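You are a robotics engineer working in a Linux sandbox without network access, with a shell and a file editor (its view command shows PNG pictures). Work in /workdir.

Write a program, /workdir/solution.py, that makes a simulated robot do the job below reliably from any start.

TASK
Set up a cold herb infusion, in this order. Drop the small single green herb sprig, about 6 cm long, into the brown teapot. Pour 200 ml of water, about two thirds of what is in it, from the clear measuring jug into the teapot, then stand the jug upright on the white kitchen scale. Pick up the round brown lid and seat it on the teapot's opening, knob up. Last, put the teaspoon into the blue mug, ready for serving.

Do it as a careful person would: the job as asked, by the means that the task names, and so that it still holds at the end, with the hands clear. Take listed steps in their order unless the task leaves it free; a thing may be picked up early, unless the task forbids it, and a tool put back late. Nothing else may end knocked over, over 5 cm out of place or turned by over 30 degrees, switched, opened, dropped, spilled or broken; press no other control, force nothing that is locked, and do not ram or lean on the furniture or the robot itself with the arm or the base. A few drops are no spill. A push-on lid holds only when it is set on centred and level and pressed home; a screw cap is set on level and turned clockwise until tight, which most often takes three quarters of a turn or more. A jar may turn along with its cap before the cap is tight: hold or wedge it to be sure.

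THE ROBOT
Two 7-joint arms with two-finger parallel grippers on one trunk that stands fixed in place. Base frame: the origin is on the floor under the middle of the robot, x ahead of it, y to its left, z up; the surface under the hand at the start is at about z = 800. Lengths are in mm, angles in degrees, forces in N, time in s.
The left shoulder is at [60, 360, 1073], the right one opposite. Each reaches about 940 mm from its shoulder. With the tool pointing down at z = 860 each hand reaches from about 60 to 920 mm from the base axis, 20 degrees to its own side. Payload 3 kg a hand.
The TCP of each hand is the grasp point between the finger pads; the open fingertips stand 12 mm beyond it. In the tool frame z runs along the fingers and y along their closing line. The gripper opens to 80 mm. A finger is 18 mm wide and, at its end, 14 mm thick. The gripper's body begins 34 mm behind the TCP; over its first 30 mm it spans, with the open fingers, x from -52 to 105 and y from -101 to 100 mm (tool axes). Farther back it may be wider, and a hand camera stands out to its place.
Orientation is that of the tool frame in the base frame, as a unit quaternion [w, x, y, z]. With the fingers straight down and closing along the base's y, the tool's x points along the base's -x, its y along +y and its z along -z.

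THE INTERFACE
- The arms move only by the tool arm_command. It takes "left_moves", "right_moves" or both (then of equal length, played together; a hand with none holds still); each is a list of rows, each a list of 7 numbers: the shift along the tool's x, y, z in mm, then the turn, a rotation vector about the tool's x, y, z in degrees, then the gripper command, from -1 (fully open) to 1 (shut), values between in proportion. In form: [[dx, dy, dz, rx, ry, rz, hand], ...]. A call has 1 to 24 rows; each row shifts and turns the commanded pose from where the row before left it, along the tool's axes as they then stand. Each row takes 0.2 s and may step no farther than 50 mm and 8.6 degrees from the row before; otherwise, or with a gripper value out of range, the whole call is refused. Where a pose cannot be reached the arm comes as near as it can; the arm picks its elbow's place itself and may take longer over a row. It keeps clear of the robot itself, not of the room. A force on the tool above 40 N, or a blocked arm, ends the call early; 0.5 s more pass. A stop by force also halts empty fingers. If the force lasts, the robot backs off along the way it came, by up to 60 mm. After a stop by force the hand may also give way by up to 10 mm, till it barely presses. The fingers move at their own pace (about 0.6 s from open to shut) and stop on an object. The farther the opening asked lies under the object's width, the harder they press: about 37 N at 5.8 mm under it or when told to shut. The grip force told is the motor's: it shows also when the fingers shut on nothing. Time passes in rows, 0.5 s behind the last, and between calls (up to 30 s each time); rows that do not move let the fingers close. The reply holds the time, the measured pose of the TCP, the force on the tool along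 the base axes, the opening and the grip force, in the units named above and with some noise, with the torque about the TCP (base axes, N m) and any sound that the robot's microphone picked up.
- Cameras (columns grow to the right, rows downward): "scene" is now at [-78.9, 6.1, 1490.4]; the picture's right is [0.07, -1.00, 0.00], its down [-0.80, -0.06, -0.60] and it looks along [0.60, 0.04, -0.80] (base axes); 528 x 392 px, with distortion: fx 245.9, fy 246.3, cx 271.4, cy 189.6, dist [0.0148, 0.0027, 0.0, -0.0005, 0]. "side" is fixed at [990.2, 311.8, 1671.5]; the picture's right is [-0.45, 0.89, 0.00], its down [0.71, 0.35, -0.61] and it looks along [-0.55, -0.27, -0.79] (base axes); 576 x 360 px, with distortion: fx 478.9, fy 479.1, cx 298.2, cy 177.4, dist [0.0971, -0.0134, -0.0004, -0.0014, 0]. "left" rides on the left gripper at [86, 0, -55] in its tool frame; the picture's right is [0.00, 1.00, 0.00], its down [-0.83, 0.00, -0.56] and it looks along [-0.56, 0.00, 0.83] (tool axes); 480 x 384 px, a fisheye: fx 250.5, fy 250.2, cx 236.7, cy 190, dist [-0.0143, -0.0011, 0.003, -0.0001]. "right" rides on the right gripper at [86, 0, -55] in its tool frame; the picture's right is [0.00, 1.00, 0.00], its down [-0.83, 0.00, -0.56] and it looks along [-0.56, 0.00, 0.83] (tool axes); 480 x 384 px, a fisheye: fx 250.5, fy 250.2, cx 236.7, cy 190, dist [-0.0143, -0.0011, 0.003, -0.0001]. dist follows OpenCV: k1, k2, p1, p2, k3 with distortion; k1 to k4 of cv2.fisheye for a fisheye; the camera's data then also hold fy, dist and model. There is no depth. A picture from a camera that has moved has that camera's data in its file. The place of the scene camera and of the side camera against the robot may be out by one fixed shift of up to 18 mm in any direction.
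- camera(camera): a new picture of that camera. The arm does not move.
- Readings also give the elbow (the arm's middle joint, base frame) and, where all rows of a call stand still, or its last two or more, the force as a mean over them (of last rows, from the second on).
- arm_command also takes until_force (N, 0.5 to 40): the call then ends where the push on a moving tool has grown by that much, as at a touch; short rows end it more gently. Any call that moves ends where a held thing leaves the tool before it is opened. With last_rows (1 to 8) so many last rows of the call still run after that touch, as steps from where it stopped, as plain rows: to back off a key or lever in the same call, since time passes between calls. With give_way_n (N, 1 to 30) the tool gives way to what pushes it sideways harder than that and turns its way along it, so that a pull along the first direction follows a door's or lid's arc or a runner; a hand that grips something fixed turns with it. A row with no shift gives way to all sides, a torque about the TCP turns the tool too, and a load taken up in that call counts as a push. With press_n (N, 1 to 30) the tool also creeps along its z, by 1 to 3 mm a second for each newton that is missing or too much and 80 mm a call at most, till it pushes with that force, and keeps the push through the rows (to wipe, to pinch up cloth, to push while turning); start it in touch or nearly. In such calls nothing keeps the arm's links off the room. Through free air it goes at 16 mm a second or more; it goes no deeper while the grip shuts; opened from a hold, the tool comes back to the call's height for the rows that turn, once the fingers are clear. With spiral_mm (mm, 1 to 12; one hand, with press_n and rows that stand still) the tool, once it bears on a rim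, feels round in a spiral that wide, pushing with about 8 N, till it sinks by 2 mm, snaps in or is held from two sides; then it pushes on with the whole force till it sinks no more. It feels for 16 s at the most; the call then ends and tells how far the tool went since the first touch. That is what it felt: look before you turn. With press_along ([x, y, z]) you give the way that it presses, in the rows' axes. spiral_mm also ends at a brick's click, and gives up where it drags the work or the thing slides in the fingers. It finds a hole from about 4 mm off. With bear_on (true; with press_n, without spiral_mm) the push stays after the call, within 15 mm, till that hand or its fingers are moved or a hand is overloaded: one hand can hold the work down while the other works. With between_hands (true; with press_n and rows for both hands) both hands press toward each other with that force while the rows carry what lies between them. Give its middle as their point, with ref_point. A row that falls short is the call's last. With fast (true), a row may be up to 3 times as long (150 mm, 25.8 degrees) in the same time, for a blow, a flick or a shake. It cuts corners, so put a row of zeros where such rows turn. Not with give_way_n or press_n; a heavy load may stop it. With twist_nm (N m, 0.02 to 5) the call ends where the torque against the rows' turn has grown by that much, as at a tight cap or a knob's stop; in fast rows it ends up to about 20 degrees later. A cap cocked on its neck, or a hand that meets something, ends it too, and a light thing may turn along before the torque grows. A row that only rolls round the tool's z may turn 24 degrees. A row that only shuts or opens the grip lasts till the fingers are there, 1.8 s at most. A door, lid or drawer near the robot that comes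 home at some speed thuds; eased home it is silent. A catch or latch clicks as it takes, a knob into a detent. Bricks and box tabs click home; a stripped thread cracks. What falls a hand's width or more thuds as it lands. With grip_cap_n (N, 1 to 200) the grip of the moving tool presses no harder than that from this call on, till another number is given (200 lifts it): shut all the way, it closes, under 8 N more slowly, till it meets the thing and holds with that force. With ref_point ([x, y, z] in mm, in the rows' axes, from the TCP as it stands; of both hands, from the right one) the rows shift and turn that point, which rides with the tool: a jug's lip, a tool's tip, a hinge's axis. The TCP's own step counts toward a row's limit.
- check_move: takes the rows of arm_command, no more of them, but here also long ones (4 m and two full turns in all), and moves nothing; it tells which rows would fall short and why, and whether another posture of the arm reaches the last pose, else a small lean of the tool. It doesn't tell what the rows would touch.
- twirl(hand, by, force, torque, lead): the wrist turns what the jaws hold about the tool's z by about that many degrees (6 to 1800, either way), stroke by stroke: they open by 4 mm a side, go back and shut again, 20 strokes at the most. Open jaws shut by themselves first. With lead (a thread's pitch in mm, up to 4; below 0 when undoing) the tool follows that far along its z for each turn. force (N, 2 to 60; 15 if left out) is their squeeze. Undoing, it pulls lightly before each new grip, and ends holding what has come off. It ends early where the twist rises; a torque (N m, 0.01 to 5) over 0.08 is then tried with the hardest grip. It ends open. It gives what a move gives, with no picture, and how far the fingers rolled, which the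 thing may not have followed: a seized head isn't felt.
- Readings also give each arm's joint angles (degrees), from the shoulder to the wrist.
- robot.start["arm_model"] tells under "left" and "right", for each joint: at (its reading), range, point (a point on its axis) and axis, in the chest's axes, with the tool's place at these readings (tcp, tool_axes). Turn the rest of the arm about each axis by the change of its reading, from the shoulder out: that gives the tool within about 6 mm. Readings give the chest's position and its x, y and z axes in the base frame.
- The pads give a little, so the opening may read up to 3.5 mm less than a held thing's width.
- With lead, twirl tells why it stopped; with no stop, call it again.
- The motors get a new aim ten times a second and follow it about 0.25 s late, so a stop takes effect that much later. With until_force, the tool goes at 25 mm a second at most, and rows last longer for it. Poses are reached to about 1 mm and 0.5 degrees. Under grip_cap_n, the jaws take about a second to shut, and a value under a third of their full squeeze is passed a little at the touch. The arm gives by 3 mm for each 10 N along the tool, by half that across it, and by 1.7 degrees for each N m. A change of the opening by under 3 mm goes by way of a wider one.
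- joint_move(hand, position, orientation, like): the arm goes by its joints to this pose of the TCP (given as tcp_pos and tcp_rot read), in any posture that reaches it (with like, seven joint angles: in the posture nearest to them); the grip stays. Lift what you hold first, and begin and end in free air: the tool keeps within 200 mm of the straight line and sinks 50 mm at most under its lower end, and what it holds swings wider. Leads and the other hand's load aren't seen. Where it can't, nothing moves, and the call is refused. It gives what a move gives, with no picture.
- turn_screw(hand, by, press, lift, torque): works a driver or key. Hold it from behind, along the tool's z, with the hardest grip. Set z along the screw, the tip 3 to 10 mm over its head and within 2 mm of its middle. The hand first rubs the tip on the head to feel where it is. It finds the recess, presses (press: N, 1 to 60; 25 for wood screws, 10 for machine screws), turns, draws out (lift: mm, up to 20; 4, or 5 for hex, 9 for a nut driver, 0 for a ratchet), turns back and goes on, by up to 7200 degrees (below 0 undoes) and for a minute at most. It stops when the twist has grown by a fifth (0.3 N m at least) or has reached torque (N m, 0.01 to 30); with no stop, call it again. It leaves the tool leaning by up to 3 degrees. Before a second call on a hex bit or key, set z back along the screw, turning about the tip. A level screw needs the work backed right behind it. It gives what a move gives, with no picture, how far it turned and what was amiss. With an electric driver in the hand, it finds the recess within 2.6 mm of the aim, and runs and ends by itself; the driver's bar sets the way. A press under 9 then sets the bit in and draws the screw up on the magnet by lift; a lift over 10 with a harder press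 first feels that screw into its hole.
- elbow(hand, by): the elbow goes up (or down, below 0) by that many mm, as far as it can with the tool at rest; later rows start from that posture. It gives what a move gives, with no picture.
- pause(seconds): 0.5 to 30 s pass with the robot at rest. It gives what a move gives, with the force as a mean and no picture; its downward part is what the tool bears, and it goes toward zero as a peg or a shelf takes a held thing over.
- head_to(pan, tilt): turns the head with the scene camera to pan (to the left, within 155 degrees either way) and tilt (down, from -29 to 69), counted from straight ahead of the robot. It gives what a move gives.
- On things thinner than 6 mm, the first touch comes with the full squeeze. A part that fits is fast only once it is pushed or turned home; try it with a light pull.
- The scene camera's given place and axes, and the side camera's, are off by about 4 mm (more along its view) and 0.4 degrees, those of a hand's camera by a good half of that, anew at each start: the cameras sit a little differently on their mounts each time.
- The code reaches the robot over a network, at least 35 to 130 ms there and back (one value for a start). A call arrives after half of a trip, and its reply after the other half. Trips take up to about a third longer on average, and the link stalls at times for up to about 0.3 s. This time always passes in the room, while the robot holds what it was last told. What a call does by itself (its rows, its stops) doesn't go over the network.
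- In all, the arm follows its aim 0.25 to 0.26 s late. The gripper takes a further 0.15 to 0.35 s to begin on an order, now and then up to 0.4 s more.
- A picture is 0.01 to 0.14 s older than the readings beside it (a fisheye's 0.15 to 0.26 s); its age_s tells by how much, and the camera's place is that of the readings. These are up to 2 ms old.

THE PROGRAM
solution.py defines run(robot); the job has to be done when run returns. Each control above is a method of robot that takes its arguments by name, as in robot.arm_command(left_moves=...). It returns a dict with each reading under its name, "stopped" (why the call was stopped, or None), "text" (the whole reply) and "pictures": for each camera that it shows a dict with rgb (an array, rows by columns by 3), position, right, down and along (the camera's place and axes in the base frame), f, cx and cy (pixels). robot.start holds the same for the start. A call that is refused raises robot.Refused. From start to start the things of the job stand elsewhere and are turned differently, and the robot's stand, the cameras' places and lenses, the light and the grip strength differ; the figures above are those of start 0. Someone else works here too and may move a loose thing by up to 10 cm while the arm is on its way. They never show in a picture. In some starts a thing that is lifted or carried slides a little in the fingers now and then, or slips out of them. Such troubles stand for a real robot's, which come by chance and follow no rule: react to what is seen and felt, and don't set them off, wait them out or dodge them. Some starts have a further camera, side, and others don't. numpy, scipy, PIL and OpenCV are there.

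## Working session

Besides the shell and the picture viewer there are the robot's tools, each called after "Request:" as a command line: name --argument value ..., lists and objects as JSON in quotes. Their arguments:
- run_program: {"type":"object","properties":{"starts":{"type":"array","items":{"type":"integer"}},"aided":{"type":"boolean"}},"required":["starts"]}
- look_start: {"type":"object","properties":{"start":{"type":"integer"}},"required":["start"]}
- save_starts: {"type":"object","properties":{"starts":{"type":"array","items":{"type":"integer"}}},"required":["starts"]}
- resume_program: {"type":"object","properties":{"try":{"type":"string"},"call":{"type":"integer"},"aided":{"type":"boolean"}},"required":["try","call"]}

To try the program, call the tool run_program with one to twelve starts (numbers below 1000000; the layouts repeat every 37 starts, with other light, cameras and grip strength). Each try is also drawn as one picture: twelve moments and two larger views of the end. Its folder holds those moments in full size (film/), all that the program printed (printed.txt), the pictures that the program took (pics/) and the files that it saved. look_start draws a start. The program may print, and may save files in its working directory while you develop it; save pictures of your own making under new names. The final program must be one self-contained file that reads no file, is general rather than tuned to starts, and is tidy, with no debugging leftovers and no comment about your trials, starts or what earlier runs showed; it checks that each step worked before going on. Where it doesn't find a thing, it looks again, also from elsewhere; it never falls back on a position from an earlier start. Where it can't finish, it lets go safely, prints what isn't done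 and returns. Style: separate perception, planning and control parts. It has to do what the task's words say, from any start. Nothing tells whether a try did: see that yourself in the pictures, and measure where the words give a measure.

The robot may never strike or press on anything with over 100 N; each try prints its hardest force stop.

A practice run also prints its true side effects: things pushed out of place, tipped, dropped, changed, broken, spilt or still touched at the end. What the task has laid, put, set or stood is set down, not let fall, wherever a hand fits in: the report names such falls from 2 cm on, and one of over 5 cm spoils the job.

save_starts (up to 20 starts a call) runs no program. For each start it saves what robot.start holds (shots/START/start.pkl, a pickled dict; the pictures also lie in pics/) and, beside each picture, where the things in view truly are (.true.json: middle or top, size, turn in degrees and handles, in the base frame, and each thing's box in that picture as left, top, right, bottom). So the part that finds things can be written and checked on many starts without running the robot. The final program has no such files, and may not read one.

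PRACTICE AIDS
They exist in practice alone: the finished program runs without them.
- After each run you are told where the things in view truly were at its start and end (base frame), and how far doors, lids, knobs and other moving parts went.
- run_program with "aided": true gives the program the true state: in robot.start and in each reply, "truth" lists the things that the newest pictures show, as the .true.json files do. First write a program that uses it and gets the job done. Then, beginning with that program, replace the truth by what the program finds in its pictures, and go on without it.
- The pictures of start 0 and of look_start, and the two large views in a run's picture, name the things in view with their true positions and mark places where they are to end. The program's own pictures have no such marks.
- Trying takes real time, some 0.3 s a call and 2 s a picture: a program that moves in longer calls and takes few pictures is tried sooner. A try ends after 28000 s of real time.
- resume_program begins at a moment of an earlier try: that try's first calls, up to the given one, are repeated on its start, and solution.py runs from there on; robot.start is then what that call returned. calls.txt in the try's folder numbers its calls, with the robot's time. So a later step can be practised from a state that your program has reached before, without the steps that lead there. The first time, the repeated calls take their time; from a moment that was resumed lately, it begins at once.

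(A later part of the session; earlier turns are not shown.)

Request:
run_program --starts '[370,371,372,373,380,381,386,387,388,389,390,392]'

```text
start 370: the program ran to its end; ended at 494 s after 274 calls; force stops 0; side effects: none; picture: runs/048_start370/film.png
truly, at the start (base frame, mm): marjoram sprig middle [406.0, 168.0, 806.0], turned -180.0 degrees; teapot middle [646.0, -50.0, 859.0], turned 0.0 degrees; measuring jug middle [560.0, 122.0, 872.0], turned 87.0 degrees; kitchen scale pan top [528.0, 350.0, 818.0], turned -90.0 degrees; teapot lid middle [443.0, -35.0, 820.0], turned -173.0 degrees; teaspoon middle [496.0, -205.0, 807.0], turned -164.0 degrees; mug middle [483.0, -350.0, 847.0], turned 51.0 degrees; lemon sign middle [794.0, 210.0, 928.0], turned -84.0 degrees; rose jar clasp middle [754.0, 112.0, 910.0], turned to 9.0 degrees (shut 184.0, open 9.0); bottle cap middle [707.0, 355.0, 913.0], turned 3.0 degrees; bottle cap middle [753.0, 299.0, 913.0], turned 162.0 degrees; rose sign middle [833.0, 122.0, 929.0], turned -90.0 degrees; bottle cap middle [900.0, -370.0, 906.0], turned -90.0 degrees; ramekin middle [760.0, -300.0, 823.0], turned -90.0 degrees; bottle cap middle [747.0, 341.0, 894.0], turned 108.0 degrees; kitchen scale tare button middle [424.0, 295.0, 819.0], slid to -0.0 (shut 0.0, open 2.0)
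truly, at the end (base frame, mm): marjoram sprig middle [634.0, -42.0, 834.0], turned 171.0 degrees; teapot middle [646.0, -50.0, 859.0], turned 0.0 degrees; measuring jug middle [525.0, 339.0, 890.0], turned -122.0 degrees; kitchen scale pan top [528.0, 350.0, 818.0], turned -90.0 degrees; teapot lid middle [650.0, -49.0, 929.0], turned -172.0 degrees; teaspoon middle [474.0, -352.0, 866.0], turned -91.0 degrees; mug middle [483.0, -350.0, 847.0], turned 51.0 degrees; bottle cap middle [707.0, 355.0, 913.0], turned 3.0 degrees; dropper cap middle [705.0, 397.0, 875.0], turned -117.0 degrees; dropper cap middle [733.0, 422.0, 875.0], turned -134.0 degrees; kitchen scale middle [510.0, 350.0, 809.0], turned -90.0 degrees; dropper cap middle [745.0, 380.0, 875.0], turned 73.0 degrees; flour scoop middle [560.0, -505.0, 821.0], turned 174.0 degrees; bottle cap middle [747.0, 341.0, 894.0], turned 108.0 degrees; kitchen scale tare button middle [424.0, 295.0, 819.0], slid to -0.0 (shut 0.0, open 2.0); bottle cap middle [753.0, 299.0, 913.0], turned 162.0 degrees
truly, parts that move: rose jar clasp turns from 184 (shut) to 9 (open) degrees: 9 at the start, 9 to 9 on the way, 9 at the end; kitchen scale tare button slides from 0 (shut) to 2 (open) mm: -0 at the start, -0 to -0 on the way, -0 at the end; chamomile jar clasp turns from 184 (shut) to 9 (open) degrees: 9 at the start, 9 to 9 on the way, 9 at the end; lavender jar clasp turns from 184 (shut) to 9 (open) degrees: 9 at the start, 9 to 9 on the way, 9 at the end; bottle drawer slides from 0 (shut) to 310 (open) mm: 0 at the start, 0 to 0 on the way, 0 at the end; rose jar lid turns from 0 (shut) to 221 (open) degrees: 221 at the start, 221 to 221 on the way, 221 at the end; packing drawer slides from 0 (shut) to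 310 (open) mm: 0 at the start, 0 to 0 on the way, 0 at the end
The scale shows 258 g: about 202 ml have left the jug.
All four steps are done.

start 371: the program ran to its end; ended at 478 s after 273 calls; force stops 0; side effects: none; picture: runs/048_start371/film.png
truly, at the start (base frame, mm): marjoram sprig middle [450.0, 165.0, 806.0], turned 50.0 degrees; teapot middle [646.0, 0.0, 859.0], turned 0.0 degrees; measuring jug middle [625.0, 169.0, 872.0], turned 180.0 degrees; kitchen scale pan top [528.0, 400.0, 818.0], turned -90.0 degrees; teapot lid middle [414.0, -7.0, 820.0], turned 2.0 degrees; teaspoon middle [434.0, -205.0, 807.0], turned -84.0 degrees; mug middle [538.0, -278.0, 847.0], turned 53.0 degrees; lemon sign middle [794.0, 260.0, 928.0], turned -84.0 degrees; rose sign middle [833.0, 173.0, 929.0], turned -90.0 degrees; rose jar clasp middle [754.0, 162.0, 910.0], turned to 9.0 degrees (shut 184.0, open 9.0); bottle cap middle [753.0, 349.0, 913.0], turned 162.0 degrees; bottle cap middle [707.0, 405.0, 913.0], turned 3.0 degrees; bottle cap middle [747.0, 391.0, 894.0], turned 108.0 degrees; dropper cap middle [795.0, 348.0, 875.0], turned 160.0 degrees; bottle cap middle [822.0, 381.0, 913.0], turned 175.0 degrees; dropper cap middle [705.0, 447.0, 875.0], turned -117.0 degrees
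truly, at the end (base frame, mm): marjoram sprig middle [634.0, -5.0, 834.0], turned 70.0 degrees; teapot middle [646.0, 0.0, 859.0], turned 0.0 degrees; measuring jug middle [521.0, 390.0, 890.0], turned -135.0 degrees; kitchen scale pan top [528.0, 400.0, 818.0], turned -90.0 degrees; teapot lid middle [651.0, -1.0, 929.0], turned 8.0 degrees; teaspoon middle [524.0, -281.0, 866.0], turned -73.0 degrees; mug middle [538.0, -278.0, 847.0], turned 53.0 degrees; bottle cap middle [707.0, 405.0, 913.0], turned 3.0 degrees; dropper cap middle [705.0, 447.0, 875.0], turned -117.0 degrees; kitchen scale middle [510.0, 400.0, 809.0], turned -90.0 degrees; flour scoop middle [560.0, -455.0, 821.0], turned 174.0 degrees; dropper cap middle [733.0, 473.0, 875.0], turned -134.0 degrees; kitchen scale tare button middle [424.0, 345.0, 819.0], slid to -0.0 (shut 0.0, open 2.0); bottle cap middle [753.0, 349.0, 913.0], turned 162.0 degrees; dropper cap middle [745.0, 430.0, 875.0], turned 73.0 degrees; bottle cap middle [747.0, 391.0, 894.0], turned 108.0 degrees
truly, parts that move: rose jar clasp turns from 184 (shut) to 9 (open) degrees: 9 at the start, 9 to 9 on the way, 9 at the end; kitchen scale tare button slides from 0 (shut) to 2 (open) mm: -0 at the start, -0 to -0 on the way, -0 at the end; chamomile jar clasp turns from 184 (shut) to 9 (open) degrees: 9 at the start, 9 to 9 on the way, 9 at the end; rose jar lid turns from 0 (shut) to 221 (open) degrees: 221 at the start, 221 to 221 on the way, 221 at the end; bottle drawer slides from 0 (shut) to 310 (open) mm: 0 at the start, 0 to 0 on the way, 0 at the end; packing drawer slides from 0 (shut) to 310 (open) mm: 0 at the start, 0 to 0 on the way, 0 at the end; wire lever turns from 34 (shut) to 0 (open) degrees: 0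 at the start, 0 to 0 on the way, 0 at the end
The scale shows 260 g: about 200 ml have left the jug.
All four steps are done.

start 372: the program ran to its end; ended at 472 s after 275 calls; force stops 0; side effects: none; picture: runs/048_start372/film.png
truly, at the start (base frame, mm): marjoram sprig middle [404.0, 48.0, 806.0], turned 59.0 degrees; teapot middle [646.0, 0.0, 859.0], turned 0.0 degrees; measuring jug middle [632.0, 197.0, 872.0], turned -97.0 degrees; kitchen scale pan top [528.0, 400.0, 818.0], turned -90.0 degrees; teapot lid middle [427.0, -80.0, 820.0], turned -135.0 degrees; teaspoon middle [436.0, -291.0, 807.0], turned 174.0 degrees; mug middle [566.0, -172.0, 847.0], turned -179.0 degrees; lemon sign middle [794.0, 260.0, 928.0], turned -84.0 degrees; rose jar clasp middle [754.0, 162.0, 910.0], turned to 9.0 degrees (shut 184.0, open 9.0); bottle cap middle [753.0, 349.0, 913.0], turned 162.0 degrees; bottle cap middle [708.0, 405.0, 913.0], turned 3.0 degrees; rose sign middle [833.0, 172.0, 929.0], turned -90.0 degrees; bottle cap middle [747.0, 391.0, 894.0], turned 108.0 degrees; dropper cap middle [705.0, 447.0, 875.0], turned -117.0 degrees; dropper cap middle [795.0, 348.0, 875.0], turned 160.0 degrees; dropper cap middle [745.0, 430.0, 875.0], turned 73.0 degrees
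truly, at the end (base frame, mm): marjoram sprig middle [659.0, 24.0, 835.0], turned 63.0 degrees; teapot middle [646.0, 0.0, 859.0], turned 0.0 degrees; measuring jug middle [522.0, 386.0, 890.0], turned -134.0 degrees; kitchen scale pan top [528.0, 400.0, 818.0], turned -90.0 degrees; teapot lid middle [649.0, 1.0, 929.0], turned -135.0 degrees; teaspoon middle [591.0, -163.0, 866.0], turned -121.0 degrees; mug middle [566.0, -172.0, 847.0], turned -179.0 degrees; bottle cap middle [708.0, 405.0, 913.0], turned 3.0 degrees; dropper cap middle [705.0, 447.0, 875.0], turned -117.0 degrees; kitchen scale middle [510.0, 400.0, 809.0], turned -90.0 degrees; flour scoop middle [560.0, -455.0, 821.0], turned 174.0 degrees; dropper cap middle [733.0, 472.0, 875.0], turned -134.0 degrees; kitchen scale tare button middle [424.0, 345.0, 819.0], slid to -0.0 (shut 0.0, open 2.0); dropper cap middle [745.0, 430.0, 875.0], turned 73.0 degrees; bottle cap middle [753.0, 349.0, 913.0], turned 162.0 degrees; bottle cap middle [747.0, 391.0, 894.0], turned 108.0 degrees
truly, parts that move: rose jar clasp turns from 184 (shut) to 9 (open) degrees: 9 at the start, 9 to 9 on the way, 9 at the end; kitchen scale tare button slides from 0 (shut) to 2 (open) mm: -0 at the start, -0 to -0 on the way, -0 at the end; chamomile jar clasp turns from 184 (shut) to 9 (open) degrees: 9 at the start, 9 to 9 on the way, 9 at the end; rose jar lid turns from 0 (shut) to 221 (open) degrees: 221 at the start, 221 to 221 on the way, 221 at the end; bottle drawer slides from 0 (shut) to 310 (open) mm: 0 at the start, 0 to 0 on the way, 0 at the end; packing drawer slides from 0 (shut) to 310 (open) mm: 0 at the start, 0 to 0 on the way, 0 at the end
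The scale shows 254 g: about 206 ml have left the jug.
All four steps are done.

start 373: the program ran to its end; ended at 497 s after 280 calls; force stops 0; side effects: none; picture: runs/048_start373/film.png
truly, at the start (base frame, mm): marjoram sprig middle [468.0, 238.0, 806.0], turned -51.0 degrees; teapot middle [696.0, 0.0, 859.0], turned 0.0 degrees; measuring jug middle [663.0, 209.0, 872.0], turned -8.0 degrees; kitchen scale pan top [578.0, 400.0, 818.0], turned -90.0 degrees; teapot lid middle [495.0, -33.0, 820.0], turned -179.0 degrees; teaspoon middle [660.0, -194.0, 807.0], turned -115.0 degrees; mug middle [523.0, -233.0, 847.0], turned 119.0 degrees; lemon sign middle [844.0, 260.0, 928.0], turned -84.0 degrees; rose jar clasp middle [804.0, 162.0, 910.0], turned to 9.0 degrees (shut 184.0, open 9.0); bottle cap middle [803.0, 349.0, 913.0], turned 162.0 degrees; bottle cap middle [758.0, 405.0, 913.0], turned 3.0 degrees; rose sign middle [883.0, 172.0, 929.0], turned -90.0 degrees; bottle cap middle [797.0, 391.0, 894.0], turned 108.0 degrees; dropper cap middle [755.0, 447.0, 875.0], turned -117.0 degrees; dropper cap middle [845.0, 348.0, 875.0], turned 160.0 degrees; dropper cap middle [795.0, 430.0, 875.0], turned 73.0 degrees
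truly, at the end (base frame, mm): marjoram sprig middle [706.0, 12.0, 834.0], turned -41.0 degrees; teapot middle [696.0, 0.0, 859.0], turned 0.0 degrees; measuring jug middle [568.0, 389.0, 890.0], turned -134.0 degrees; kitchen scale pan top [578.0, 400.0, 818.0], turned -90.0 degrees; teapot lid middle [700.0, 0.0, 929.0], turned -180.0 degrees; teaspoon middle [538.0, -240.0, 865.0], turned -120.0 degrees; mug middle [523.0, -233.0, 847.0], turned 119.0 degrees; kitchen scale tare button middle [474.0, 345.0, 819.0], slid to -0.0 (shut 0.0, open 2.0); kitchen scale middle [560.0, 400.0, 809.0], turned -90.0 degrees; bottle cap middle [758.0, 405.0, 913.0], turned 3.0 degrees; dropper cap middle [755.0, 447.0, 875.0], turned -117.0 degrees; flour scoop middle [610.0, -455.0, 821.0], turned 174.0 degrees; dropper cap middle [783.0, 472.0, 875.0], turned -134.0 degrees; dropper cap middle [795.0, 430.0, 875.0], turned 73.0 degrees; bottle cap middle [803.0, 349.0, 913.0], turned 162.0 degrees; bottle cap middle [797.0, 391.0, 894.0], turned 108.0 degrees
truly, parts that move: rose jar clasp turns from 184 (shut) to 9 (open) degrees: 9 at the start, 9 to 9 on the way, 9 at the end; kitchen scale tare button slides from 0 (shut) to 2 (open) mm: -0 at the start, -0 to -0 on the way, -0 at the end; chamomile jar clasp turns from 184 (shut) to 9 (open) degrees: 9 at the start, 9 to 9 on the way, 9 at the end; rose jar lid turns from 0 (shut) to 221 (open) degrees: 221 at the start, 221 to 221 on the way, 221 at the end; bottle drawer slides from 0 (shut) to 310 (open) mm: 0 at the start, 0 to 0 on the way, 0 at the end; packing drawer slides from 0 (shut) to 310 (open) mm: 0 at the start, 0 to 0 on the way, 0 at the end
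The scale shows 263 g: about 197 ml have left the jug.
All four steps are done.

start 380: the program ran to its end; ended at 905 s after 481 calls; force stops 0; side effects: none; picture: runs/048_start380/film.png
truly, at the start (base frame, mm): marjoram sprig middle [407.0, -92.0, 806.0], turned 32.0 degrees; teapot middle [646.0, 0.0, 859.0], turned 0.0 degrees; measuring jug middle [616.0, 155.0, 872.0], turned -173.0 degrees; kitchen scale pan top [528.0, 400.0, 818.0], turned -90.0 degrees; teapot lid middle [414.0, 45.0, 820.0], turned -56.0 degrees; teaspoon middle [407.0, -238.0, 807.0], turned 59.0 degrees; mug middle [606.0, -157.0, 847.0], turned 176.0 degrees; lemon sign middle [794.0, 260.0, 928.0], turned -84.0 degrees; rose jar clasp middle [754.0, 162.0, 910.0], turned to 9.0 degrees (shut 184.0, open 9.0); bottle cap middle [708.0, 405.0, 913.0], turned 3.0 degrees; bottle cap middle [753.0, 349.0, 913.0], turned 162.0 degrees; rose sign middle [833.0, 172.0, 929.0], turned -90.0 degrees; bottle cap middle [747.0, 391.0, 894.0], turned 108.0 degrees; kitchen scale tare button middle [424.0, 345.0, 819.0], slid to -0.0 (shut 0.0, open 2.0); dropper cap middle [705.0, 447.0, 875.0], turned -117.0 degrees; dropper cap middle [795.0, 348.0, 875.0], turned 160.0 degrees
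truly, at the end (base frame, mm): marjoram sprig middle [614.0, 9.0, 834.0], turned 58.0 degrees; teapot middle [646.0, 0.0, 859.0], turned 0.0 degrees; measuring jug middle [524.0, 388.0, 890.0], turned -122.0 degrees; kitchen scale pan top [528.0, 400.0, 818.0], turned -90.0 degrees; teapot lid middle [650.0, -1.0, 929.0], turned -55.0 degrees; teaspoon middle [629.0, -144.0, 868.0], turned -105.0 degrees; mug middle [606.0, -157.0, 847.0], turned 176.0 degrees; bottle cap middle [708.0, 405.0, 913.0], turned 3.0 degrees; dropper cap middle [705.0, 447.0, 875.0], turned -117.0 degrees; kitchen scale middle [510.0, 400.0, 809.0], turned -90.0 degrees; flour scoop middle [560.0, -455.0, 821.0], turned 174.0 degrees; dropper cap middle [733.0, 472.0, 875.0], turned -134.0 degrees; kitchen scale tare button middle [424.0, 345.0, 819.0], slid to -0.0 (shut 0.0, open 2.0); dropper cap middle [745.0, 430.0, 875.0], turned 73.0 degrees; bottle cap middle [753.0, 349.0, 913.0], turned 162.0 degrees; bottle cap middle [747.0, 391.0, 894.0], turned 108.0 degrees
truly, parts that move: rose jar clasp turns from 184 (shut) to 9 (open) degrees: 9 at the start, 9 to 9 on the way, 9 at the end; kitchen scale tare button slides from 0 (shut) to 2 (open) mm: -0 at the start, -0 to -0 on the way, -0 at the end; chamomile jar clasp turns from 184 (shut) to 9 (open) degrees: 9 at the start, 9 to 9 on the way, 9 at the end; rose jar lid turns from 0 (shut) to 221 (open) degrees: 221 at the start, 221 to 221 on the way, 221 at the end; bottle drawer slides from 0 (shut) to 310 (open) mm: 0 at the start, 0 to 0 on the way, 0 at the end; packing drawer slides from 0 (shut) to 310 (open) mm: 0 at the start, 0 to 0 on the way, 0 at the end
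Setback: the fingers missed the handle: they shut to 16.6 mm.
The scale shows 278 g: about 182 ml have left the jug.
The scale shows 259 g: about 201 ml have left the jug.
All four steps are done.

start 381: the program ran to its end; ended at 797 s after 421 calls; force stops 0; side effects: none; picture: runs/048_start381/film.png
truly, at the start (base frame, mm): marjoram sprig middle [407.0, 145.0, 806.0], turned -109.0 degrees; teapot middle [593.0, -42.0, 859.0], turned -17.0 degrees; measuring jug middle [564.0, 191.0, 872.0], turned 170.0 degrees; kitchen scale pan top [478.0, 400.0, 818.0], turned -90.0 degrees; teapot lid middle [357.0, 46.0, 820.0], turned 9.0 degrees; teaspoon middle [399.0, -242.0, 807.0], turned -16.0 degrees; mug middle [582.0, -308.0, 847.0], turned -78.0 degrees; lemon sign middle [744.0, 260.0, 928.0], turned -84.0 degrees; rose jar clasp middle [704.0, 162.0, 910.0], turned to 9.0 degrees (shut 184.0, open 9.0); rose sign middle [783.0, 172.0, 929.0], turned -90.0 degrees; bottle cap middle [703.0, 349.0, 913.0], turned 162.0 degrees; bottle cap middle [658.0, 405.0, 913.0], turned 3.0 degrees; bottle cap middle [697.0, 391.0, 894.0], turned 108.0 degrees; dropper cap middle [745.0, 348.0, 875.0], turned 160.0 degrees; dropper cap middle [655.0, 447.0, 875.0], turned -117.0 degrees; lemon jar middle [741.0, 265.0, 876.0], turned -90.0 degrees
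truly, at the end (base frame, mm): marjoram sprig middle [580.0, -57.0, 836.0], turned -86.0 degrees; teapot middle [593.0, -42.0, 859.0], turned -17.0 degrees; measuring jug middle [470.0, 383.0, 890.0], turned -134.0 degrees; kitchen scale pan top [478.0, 400.0, 818.0], turned -90.0 degrees; teapot lid middle [594.0, -41.0, 929.0], turned 10.0 degrees; teaspoon middle [576.0, -279.0, 866.0], turned -88.0 degrees; mug middle [582.0, -308.0, 847.0], turned -78.0 degrees; bottle cap middle [658.0, 405.0, 913.0], turned 3.0 degrees; dropper cap middle [655.0, 447.0, 875.0], turned -117.0 degrees; dropper cap middle [683.0, 472.0, 875.0], turned -134.0 degrees; bottle cap middle [703.0, 349.0, 913.0], turned 162.0 degrees; dropper cap middle [695.0, 430.0, 875.0], turned 73.0 degrees; bottle cap middle [697.0, 391.0, 894.0], turned 108.0 degrees; oil bottle middle [732.0, 447.0, 904.0], turned -161.0 degrees; oil bottle middle [658.0, 405.0, 863.0], turned 3.0 degrees; flour scoop middle [510.0, -455.0, 821.0], turned 174.0 degrees
truly, parts that move: rose jar clasp turns from 184 (shut) to 9 (open) degrees: 9 at the start, 9 to 9 on the way, 9 at the end; kitchen scale tare button slides from 0 (shut) to 2 (open) mm: -0 at the start, -0 to -0 on the way, -0 at the end; chamomile jar clasp turns from 184 (shut) to 9 (open) degrees: 9 at the start, 9 to 9 on the way, 9 at the end; rose jar lid turns from 0 (shut) to 221 (open) degrees: 221 at the start, 221 to 221 on the way, 221 at the end; bottle stopper turns from 0 (shut) to 115 (open) degrees: 0 at the start, 0 to 0 on the way, 0 at the end; wire lever turns from 34 (shut) to 0 (open) degrees: 0 at the start, 0 to 0 on the way, 0 at the end; bottle drawer slides from 0 (shut) to 310 (open) mm: 0 at the start, 0 to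 0 on the way, 0 at the end; packing drawer slides from 0 (shut) to 310 (open) mm: 0 at the start, 0 to 0 on the way, 0 at the end
The scale shows 277 g: about 183 ml have left the jug.
The scale shows 243 g: about 217 ml have left the jug.
All four steps are done.

start 386: the program ran to its end; ended at 537 s after 315 calls; force stops 0; side effects: none; picture: runs/048_start386/film.png
truly, at the start (base frame, mm): marjoram sprig middle [450.0, 34.0, 806.0], turned 92.0 degrees; teapot middle [646.0, -50.0, 859.0], turned 0.0 degrees; measuring jug middle [581.0, 131.0, 872.0], turned 80.0 degrees; kitchen scale pan top [528.0, 350.0, 818.0], turned -90.0 degrees; teapot lid middle [439.0, -69.0, 820.0], turned -170.0 degrees; teaspoon middle [562.0, -230.0, 807.0], turned -180.0 degrees; mug middle [465.0, -340.0, 847.0], turned 21.0 degrees; lemon sign middle [794.0, 210.0, 928.0], turned -84.0 degrees; bottle cap middle [707.0, 355.0, 913.0], turned 3.0 degrees; bottle cap middle [753.0, 299.0, 913.0], turned 162.0 degrees; bottle cap middle [747.0, 341.0, 894.0], turned 108.0 degrees; dropper cap middle [705.0, 397.0, 875.0], turned -117.0 degrees; dropper cap middle [745.0, 380.0, 875.0], turned 73.0 degrees; rose sign middle [833.0, 122.0, 929.0], turned -90.0 degrees; dropper cap middle [795.0, 298.0, 875.0], turned 160.0 degrees; bottle cap middle [822.0, 331.0, 913.0], turned 175.0 degrees
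truly, at the end (base frame, mm): marjoram sprig middle [670.0, -64.0, 832.0], turned 64.0 degrees; teapot middle [646.0, -50.0, 859.0], turned 1.0 degrees; measuring jug middle [522.0, 337.0, 890.0], turned -133.0 degrees; kitchen scale pan top [528.0, 350.0, 818.0], turned -90.0 degrees; teapot lid middle [649.0, -51.0, 929.0], turned -176.0 degrees; teaspoon middle [447.0, -336.0, 865.0], turned -76.0 degrees; mug middle [465.0, -340.0, 847.0], turned 21.0 degrees; bottle cap middle [707.0, 355.0, 913.0], turned 3.0 degrees; dropper cap middle [705.0, 397.0, 875.0], turned -117.0 degrees; dropper cap middle [733.0, 422.0, 875.0], turned -134.0 degrees; kitchen scale middle [510.0, 350.0, 809.0], turned -90.0 degrees; dropper cap middle [745.0, 380.0, 875.0], turned 73.0 degrees; flour scoop middle [560.0, -505.0, 821.0], turned 174.0 degrees; bottle cap middle [747.0, 341.0, 894.0], turned 108.0 degrees; kitchen scale tare button middle [424.0, 295.0, 819.0], slid to -0.0 (shut 0.0, open 2.0); bottle cap middle [753.0, 299.0, 913.0], turned 162.0 degrees
truly, parts that move: kitchen scale tare button slides from 0 (shut) to 2 (open) mm: -0 at the start, -0 to -0 on the way, -0 at the end; rose jar clasp turns from 184 (shut) to 9 (open) degrees: 9 at the start, 9 to 9 on the way, 9 at the end; chamomile jar clasp turns from 184 (shut) to 9 (open) degrees: 9 at the start, 9 to 9 on the way, 9 at the end; lavender jar clasp turns from 184 (shut) to 9 (open) degrees: 9 at the start, 9 to 9 on the way, 9 at the end; bottle drawer slides from 0 (shut) to 310 (open) mm: 0 at the start, 0 to 0 on the way, 0 at the end; rose jar lid turns from 0 (shut) to 221 (open) degrees: 221 at the start, 221 to 221 on the way, 221 at the end; packing drawer slides from 0 (shut) to 310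 (open) mm: 0 at the start, 0 to 0 on the way, 0 at the end
The scale shows 258 g: about 202 ml have left the jug.
Setback: the lid is 94 mm from where it was.
All four steps are done.

start 387: the program ran to its end; ended at 637 s after 369 calls; force stops 0; side effects: none; picture: runs/048_start387/film.png
truly, at the start (base frame, mm): marjoram sprig middle [350.0, 164.0, 806.0], turned -158.0 degrees; teapot middle [596.0, 0.0, 859.0], turned 0.0 degrees; measuring jug middle [547.0, 193.0, 872.0], turned -29.0 degrees; kitchen scale pan top [478.0, 400.0, 818.0], turned -90.0 degrees; teapot lid middle [385.0, -66.0, 820.0], turned -55.0 degrees; teaspoon middle [450.0, -170.0, 807.0], turned 0.0 degrees; mug middle [412.0, -239.0, 847.0], turned -4.0 degrees; lemon sign middle [744.0, 260.0, 928.0], turned -84.0 degrees; rose sign middle [783.0, 172.0, 929.0], turned -90.0 degrees; bottle cap middle [703.0, 349.0, 913.0], turned 162.0 degrees; bottle cap middle [658.0, 405.0, 913.0], turned 3.0 degrees; rose jar clasp middle [704.0, 162.0, 910.0], turned to 9.0 degrees (shut 184.0, open 9.0); bottle cap middle [697.0, 391.0, 894.0], turned 108.0 degrees; dropper cap middle [745.0, 348.0, 875.0], turned 160.0 degrees; bottle cap middle [772.0, 381.0, 913.0], turned 175.0 degrees; lavender jar clasp middle [803.0, 335.0, 911.0], turned to 9.0 degrees (shut 184.0, open 9.0)
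truly, at the end (base frame, mm): marjoram sprig middle [635.0, -12.0, 835.0], turned 96.0 degrees; teapot middle [596.0, 0.0, 859.0], turned 0.0 degrees; measuring jug middle [474.0, 388.0, 890.0], turned -125.0 degrees; kitchen scale pan top [478.0, 400.0, 818.0], turned -90.0 degrees; teapot lid middle [598.0, 0.0, 929.0], turned -50.0 degrees; teaspoon middle [376.0, -237.0, 869.0], turned -17.0 degrees; mug middle [412.0, -239.0, 847.0], turned -4.0 degrees; bottle cap middle [658.0, 405.0, 913.0], turned 3.0 degrees; dropper cap middle [655.0, 447.0, 875.0], turned -117.0 degrees; dropper cap middle [683.0, 472.0, 875.0], turned -134.0 degrees; bottle cap middle [703.0, 349.0, 913.0], turned 162.0 degrees; dropper cap middle [695.0, 430.0, 875.0], turned 73.0 degrees; bottle cap middle [697.0, 391.0, 894.0], turned 108.0 degrees; oil bottle middle [732.0, 447.0, 904.0], turned -161.0 degrees; oil bottle middle [658.0, 405.0, 863.0], turned 3.0 degrees; flour scoop middle [509.0, -456.0, 821.0], turned 174.0 degrees
truly, parts that move: rose jar clasp turns from 184 (shut) to 9 (open) degrees: 9 at the start, 9 to 9 on the way, 9 at the end; lavender jar clasp turns from 184 (shut) to 9 (open) degrees: 9 at the start, 9 to 9 on the way, 9 at the end; kitchen scale tare button slides from 0 (shut) to 2 (open) mm: -0 at the start, -0 to -0 on the way, -0 at the end; chamomile jar clasp turns from 184 (shut) to 9 (open) degrees: 9 at the start, 9 to 9 on the way, 9 at the end; rose jar lid turns from 0 (shut) to 221 (open) degrees: 221 at the start, 221 to 221 on the way, 221 at the end; bottle stopper turns from 0 (shut) to 115 (open) degrees: 0 at the start, 0 to 0 on the way, 0 at the end; wire lever turns from 34 (shut) to 0 (open) degrees: 0 at the start, 0 to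 0 on the way, 0 at the end; bottle drawer slides from 0 (shut) to 310 (open) mm: 0 at the start, 0 to 0 on the way, 0 at the end
The scale shows 256 g: about 204 ml have left the jug.
Setback: the spoon is no longer in the hand.
All four steps are done.

start 388: the program ran to its end; ended at 584 s after 327 calls; force stops 0; side effects: none; picture: runs/048_start388/film.png
truly, at the start (base frame, mm): marjoram sprig middle [443.0, 138.0, 806.0], turned -26.0 degrees; teapot middle [646.0, 0.0, 859.0], turned 0.0 degrees; measuring jug middle [560.0, 195.0, 872.0], turned -90.0 degrees; kitchen scale pan top [528.0, 400.0, 818.0], turned -90.0 degrees; teapot lid middle [435.0, -108.0, 820.0], turned 129.0 degrees; teaspoon middle [455.0, -319.0, 807.0], turned 128.0 degrees; mug middle [620.0, -160.0, 847.0], turned -135.0 degrees; lemon sign middle [794.0, 260.0, 928.0], turned -84.0 degrees; bottle cap middle [708.0, 405.0, 913.0], turned 3.0 degrees; kitchen scale tare button middle [424.0, 345.0, 819.0], slid to -0.0 (shut 0.0, open 2.0); rose jar clasp middle [754.0, 162.0, 910.0], turned to 9.0 degrees (shut 184.0, open 9.0); bottle cap middle [753.0, 349.0, 913.0], turned 162.0 degrees; kitchen scale middle [510.0, 400.0, 809.0], turned -90.0 degrees; rose sign middle [833.0, 172.0, 929.0], turned -90.0 degrees; dropper cap middle [705.0, 447.0, 875.0], turned -117.0 degrees; bottle cap middle [747.0, 391.0, 894.0], turned 108.0 degrees
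truly, at the end (base frame, mm): marjoram sprig middle [654.0, 12.0, 834.0], turned 149.0 degrees; teapot middle [646.0, 0.0, 859.0], turned 0.0 degrees; measuring jug middle [524.0, 393.0, 890.0], turned -125.0 degrees; kitchen scale pan top [528.0, 400.0, 818.0], turned -90.0 degrees; teapot lid middle [648.0, 0.0, 929.0], turned 130.0 degrees; teaspoon middle [638.0, -136.0, 866.0], turned -121.0 degrees; mug middle [620.0, -160.0, 847.0], turned -135.0 degrees; bottle cap middle [708.0, 405.0, 913.0], turned 3.0 degrees; dropper cap middle [705.0, 447.0, 875.0], turned -117.0 degrees; kitchen scale middle [510.0, 400.0, 809.0], turned -90.0 degrees; flour scoop middle [560.0, -455.0, 821.0], turned 174.0 degrees; dropper cap middle [733.0, 472.0, 875.0], turned -134.0 degrees; kitchen scale tare button middle [424.0, 345.0, 819.0], slid to -0.0 (shut 0.0, open 2.0); dropper cap middle [745.0, 430.0, 875.0], turned 73.0 degrees; bottle cap middle [753.0, 349.0, 913.0], turned 162.0 degrees; bottle cap middle [747.0, 391.0, 894.0], turned 108.0 degrees
truly, parts that move: kitchen scale tare button slides from 0 (shut) to 2 (open) mm: -0 at the start, -0 to -0 on the way, -0 at the end; rose jar clasp turns from 184 (shut) to 9 (open) degrees: 9 at the start, 9 to 9 on the way, 9 at the end; chamomile jar clasp turns from 184 (shut) to 9 (open) degrees: 9 at the start, 9 to 9 on the way, 9 at the end; rose jar lid turns from 0 (shut) to 221 (open) degrees: 221 at the start, 221 to 221 on the way, 221 at the end; bottle drawer slides from 0 (shut) to 310 (open) mm: 0 at the start, 0 to 0 on the way, 0 at the end; wire lever turns from 34 (shut) to 0 (open) degrees: 0 at the start, 0 to 0 on the way, 0 at the end; packing drawer slides from 0 (shut) to 310 (open) mm: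 0 at the start, 0 to 0 on the way, 0 at the end
Setback: the fingers missed the sprig: they shut to 0.3 mm.
The scale shows 264 g: about 196 ml have left the jug.
All four steps are done.

start 389: the program ran to its end; ended at 567 s after 323 calls; force stops 0; side effects: none; picture: runs/048_start389/film.png
truly, at the start (base frame, mm): marjoram sprig middle [407.0, 137.0, 806.0], turned -85.0 degrees; teapot middle [646.0, 0.0, 859.0], turned 0.0 degrees; measuring jug middle [617.0, 181.0, 872.0], turned -78.0 degrees; kitchen scale pan top [528.0, 400.0, 818.0], turned -90.0 degrees; teapot lid middle [451.0, 7.0, 820.0], turned 15.0 degrees; teaspoon middle [660.0, -233.0, 807.0], turned 94.0 degrees; mug middle [486.0, -282.0, 847.0], turned -88.0 degrees; bottle cap middle [707.0, 405.0, 913.0], turned 3.0 degrees; lemon sign middle [794.0, 260.0, 928.0], turned -84.0 degrees; bottle cap middle [753.0, 349.0, 913.0], turned 162.0 degrees; dropper cap middle [705.0, 447.0, 875.0], turned -117.0 degrees; bottle cap middle [747.0, 391.0, 894.0], turned 108.0 degrees; dropper cap middle [745.0, 430.0, 875.0], turned 73.0 degrees; dropper cap middle [795.0, 348.0, 875.0], turned 160.0 degrees; dropper cap middle [733.0, 473.0, 875.0], turned -134.0 degrees; bottle cap middle [795.0, 409.0, 904.0], turned -161.0 degrees
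truly, at the end (base frame, mm): marjoram sprig middle [653.0, 14.0, 834.0], turned -43.0 degrees; teapot middle [646.0, 0.0, 859.0], turned 0.0 degrees; measuring jug middle [520.0, 389.0, 890.0], turned -133.0 degrees; kitchen scale pan top [528.0, 400.0, 818.0], turned -90.0 degrees; teapot lid middle [649.0, -2.0, 929.0], turned 15.0 degrees; teaspoon middle [474.0, -253.0, 868.0], turned -44.0 degrees; mug middle [486.0, -282.0, 847.0], turned -88.0 degrees; bottle cap middle [707.0, 405.0, 913.0], turned 3.0 degrees; dropper cap middle [705.0, 447.0, 875.0], turned -117.0 degrees; kitchen scale middle [510.0, 400.0, 809.0], turned -90.0 degrees; flour scoop middle [560.0, -455.0, 821.0], turned 174.0 degrees; dropper cap middle [733.0, 473.0, 875.0], turned -134.0 degrees; kitchen scale tare button middle [424.0, 345.0, 819.0], slid to -0.0 (shut 0.0, open 2.0); dropper cap middle [745.0, 430.0, 875.0], turned 73.0 degrees; bottle cap middle [753.0, 349.0, 913.0], turned 162.0 degrees; bottle cap middle [747.0, 391.0, 894.0], turned 108.0 degrees
truly, parts that move: kitchen scale tare button slides from 0 (shut) to 2 (open) mm: -0 at the start, -0 to -0 on the way, -0 at the end; rose jar clasp turns from 184 (shut) to 9 (open) degrees: 9 at the start, 9 to 9 on the way, 9 at the end; chamomile jar clasp turns from 184 (shut) to 9 (open) degrees: 9 at the start, 9 to 9 on the way, 9 at the end; rose jar lid turns from 0 (shut) to 221 (open) degrees: 221 at the start, 221 to 221 on the way, 221 at the end; bottle drawer slides from 0 (shut) to 310 (open) mm: 0 at the start, 0 to 0 on the way, 0 at the end; packing drawer slides from 0 (shut) to 310 (open) mm: 0 at the start, 0 to 0 on the way, 0 at the end
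The scale shows 259 g: about 201 ml have left the jug.
All four steps are done.

start 390: the program ran to its end; ended at 557 s after 317 calls; force stops 0; side effects: none; picture: runs/048_start390/film.png
truly, at the start (base frame, mm): marjoram sprig middle [433.0, 101.0, 806.0], turned 54.0 degrees; teapot middle [646.0, -50.0, 859.0], turned 0.0 degrees; measuring jug middle [625.0, 146.0, 872.0], turned 168.0 degrees; kitchen scale pan top [528.0, 350.0, 818.0], turned -90.0 degrees; teapot lid middle [434.0, -44.0, 820.0], turned -92.0 degrees; teaspoon middle [407.0, -337.0, 807.0], turned 67.0 degrees; mug middle [527.0, -307.0, 847.0], turned -171.0 degrees; bottle cap middle [707.0, 355.0, 913.0], turned 3.0 degrees; kitchen scale tare button middle [424.0, 295.0, 819.0], slid to -0.0 (shut 0.0, open 2.0); lemon sign middle [794.0, 210.0, 928.0], turned -84.0 degrees; bottle cap middle [753.0, 299.0, 913.0], turned 162.0 degrees; kitchen scale middle [510.0, 350.0, 809.0], turned -90.0 degrees; dropper cap middle [705.0, 397.0, 875.0], turned -117.0 degrees; rose jar clasp middle [754.0, 112.0, 910.0], turned to 9.0 degrees (shut 184.0, open 9.0); bottle cap middle [747.0, 341.0, 894.0], turned 108.0 degrees; dropper cap middle [745.0, 380.0, 875.0], turned 73.0 degrees
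truly, at the end (base frame, mm): marjoram sprig middle [665.0, -50.0, 835.0], turned 167.0 degrees; teapot middle [646.0, -50.0, 859.0], turned 0.0 degrees; measuring jug middle [522.0, 338.0, 890.0], turned -133.0 degrees; kitchen scale pan top [528.0, 350.0, 818.0], turned -90.0 degrees; teapot lid middle [648.0, -50.0, 929.0], turned -96.0 degrees; teaspoon middle [547.0, -290.0, 868.0], turned -108.0 degrees; mug middle [527.0, -307.0, 847.0], turned -171.0 degrees; bottle cap middle [707.0, 355.0, 913.0], turned 3.0 degrees; dropper cap middle [705.0, 397.0, 875.0], turned -117.0 degrees; dropper cap middle [733.0, 422.0, 875.0], turned -134.0 degrees; kitchen scale middle [510.0, 350.0, 809.0], turned -90.0 degrees; dropper cap middle [745.0, 380.0, 875.0], turned 73.0 degrees; flour scoop middle [560.0, -505.0, 821.0], turned 174.0 degrees; bottle cap middle [747.0, 341.0, 894.0], turned 108.0 degrees; kitchen scale tare button middle [424.0, 295.0, 819.0], slid to -0.0 (shut 0.0, open 2.0); bottle cap middle [753.0, 299.0, 913.0], turned 162.0 degrees
truly, parts that move: kitchen scale tare button slides from 0 (shut) to 2 (open) mm: -0 at the start, -0 to -0 on the way, -0 at the end; rose jar clasp turns from 184 (shut) to 9 (open) degrees: 9 at the start, 9 to 9 on the way, 9 at the end; chamomile jar clasp turns from 184 (shut) to 9 (open) degrees: 9 at the start, 9 to 9 on the way, 9 at the end; lavender jar clasp turns from 184 (shut) to 9 (open) degrees: 9 at the start, 9 to 9 on the way, 9 at the end; bottle drawer slides from 0 (shut) to 310 (open) mm: 0 at the start, 0 to 0 on the way, 0 at the end; rose jar lid turns from 0 (shut) to 221 (open) degrees: 221 at the start, 221 to 221 on the way, 221 at the end; packing drawer slides from 0 (shut) to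 310 (open) mm: 0 at the start, 0 to 0 on the way, 0 at the end
The scale shows 254 g: about 206 ml have left the jug.
Setback: the fingers missed the spoon: they shut to 0.1 mm.
All four steps are done.

start 392: the program ran to its end; ended at 488 s after 276 calls; force stops 0; side effects: none; picture: runs/048_start392/film.png
truly, at the start (base frame, mm): marjoram sprig middle [403.0, 232.0, 806.0], turned 35.0 degrees; teapot middle [646.0, 0.0, 859.0], turned 0.0 degrees; measuring jug middle [611.0, 183.0, 872.0], turned -22.0 degrees; kitchen scale pan top [528.0, 400.0, 818.0], turned -90.0 degrees; teapot lid middle [435.0, -17.0, 820.0], turned 145.0 degrees; teaspoon middle [426.0, -162.0, 807.0], turned -75.0 degrees; mug middle [554.0, -306.0, 847.0], turned -121.0 degrees; kitchen scale tare button middle [424.0, 345.0, 819.0], slid to -0.0 (shut 0.0, open 2.0); bottle cap middle [708.0, 405.0, 913.0], turned 3.0 degrees; lemon sign middle [794.0, 260.0, 928.0], turned -84.0 degrees; kitchen scale middle [510.0, 400.0, 809.0], turned -90.0 degrees; bottle cap middle [753.0, 349.0, 913.0], turned 162.0 degrees; dropper cap middle [705.0, 447.0, 875.0], turned -117.0 degrees; rose jar clasp middle [754.0, 162.0, 910.0], turned to 9.0 degrees (shut 184.0, open 9.0); bottle cap middle [747.0, 391.0, 894.0], turned 108.0 degrees; dropper cap middle [745.0, 430.0, 875.0], turned 73.0 degrees
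truly, at the end (base frame, mm): marjoram sprig middle [671.0, 17.0, 834.0], turned 66.0 degrees; teapot middle [646.0, 0.0, 859.0], turned 0.0 degrees; measuring jug middle [520.0, 385.0, 890.0], turned -134.0 degrees; kitchen scale pan top [528.0, 400.0, 818.0], turned -90.0 degrees; teapot lid middle [649.0, -1.0, 929.0], turned 145.0 degrees; teaspoon middle [567.0, -279.0, 866.0], turned -122.0 degrees; mug middle [554.0, -306.0, 847.0], turned -121.0 degrees; bottle cap middle [708.0, 405.0, 913.0], turned 3.0 degrees; dropper cap middle [705.0, 447.0, 875.0], turned -117.0 degrees; kitchen scale middle [510.0, 400.0, 809.0], turned -90.0 degrees; flour scoop middle [560.0, -455.0, 821.0], turned 174.0 degrees; dropper cap middle [733.0, 472.0, 875.0], turned -134.0 degrees; kitchen scale tare button middle [424.0, 345.0, 819.0], slid to -0.0 (shut 0.0, open 2.0); bottle cap middle [753.0, 349.0, 913.0], turned 162.0 degrees; dropper cap middle [745.0, 430.0, 875.0], turned 73.0 degrees; bottle cap middle [747.0, 391.0, 894.0], turned 108.0 degrees
truly, parts that move: kitchen scale tare button slides from 0 (shut) to 2 (open) mm: -0 at the start, -0 to -0 on the way, -0 at the end; rose jar clasp turns from 184 (shut) to 9 (open) degrees: 9 at the start, 9 to 9 on the way, 9 at the end; rose jar lid turns from 0 (shut) to 221 (open) degrees: 221 at the start, 221 to 221 on the way, 221 at the end; chamomile jar clasp turns from 184 (shut) to 9 (open) degrees: 9 at the start, 9 to 9 on the way, 9 at the end; bottle drawer slides from 0 (shut) to 310 (open) mm: 0 at the start, 0 to 0 on the way, 0 at the end; packing drawer slides from 0 (shut) to 310 (open) mm: 0 at the start, 0 to 0 on the way, 0 at the end
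The scale shows 262 g: about 198 ml have left the jug.
All four steps are done.
```

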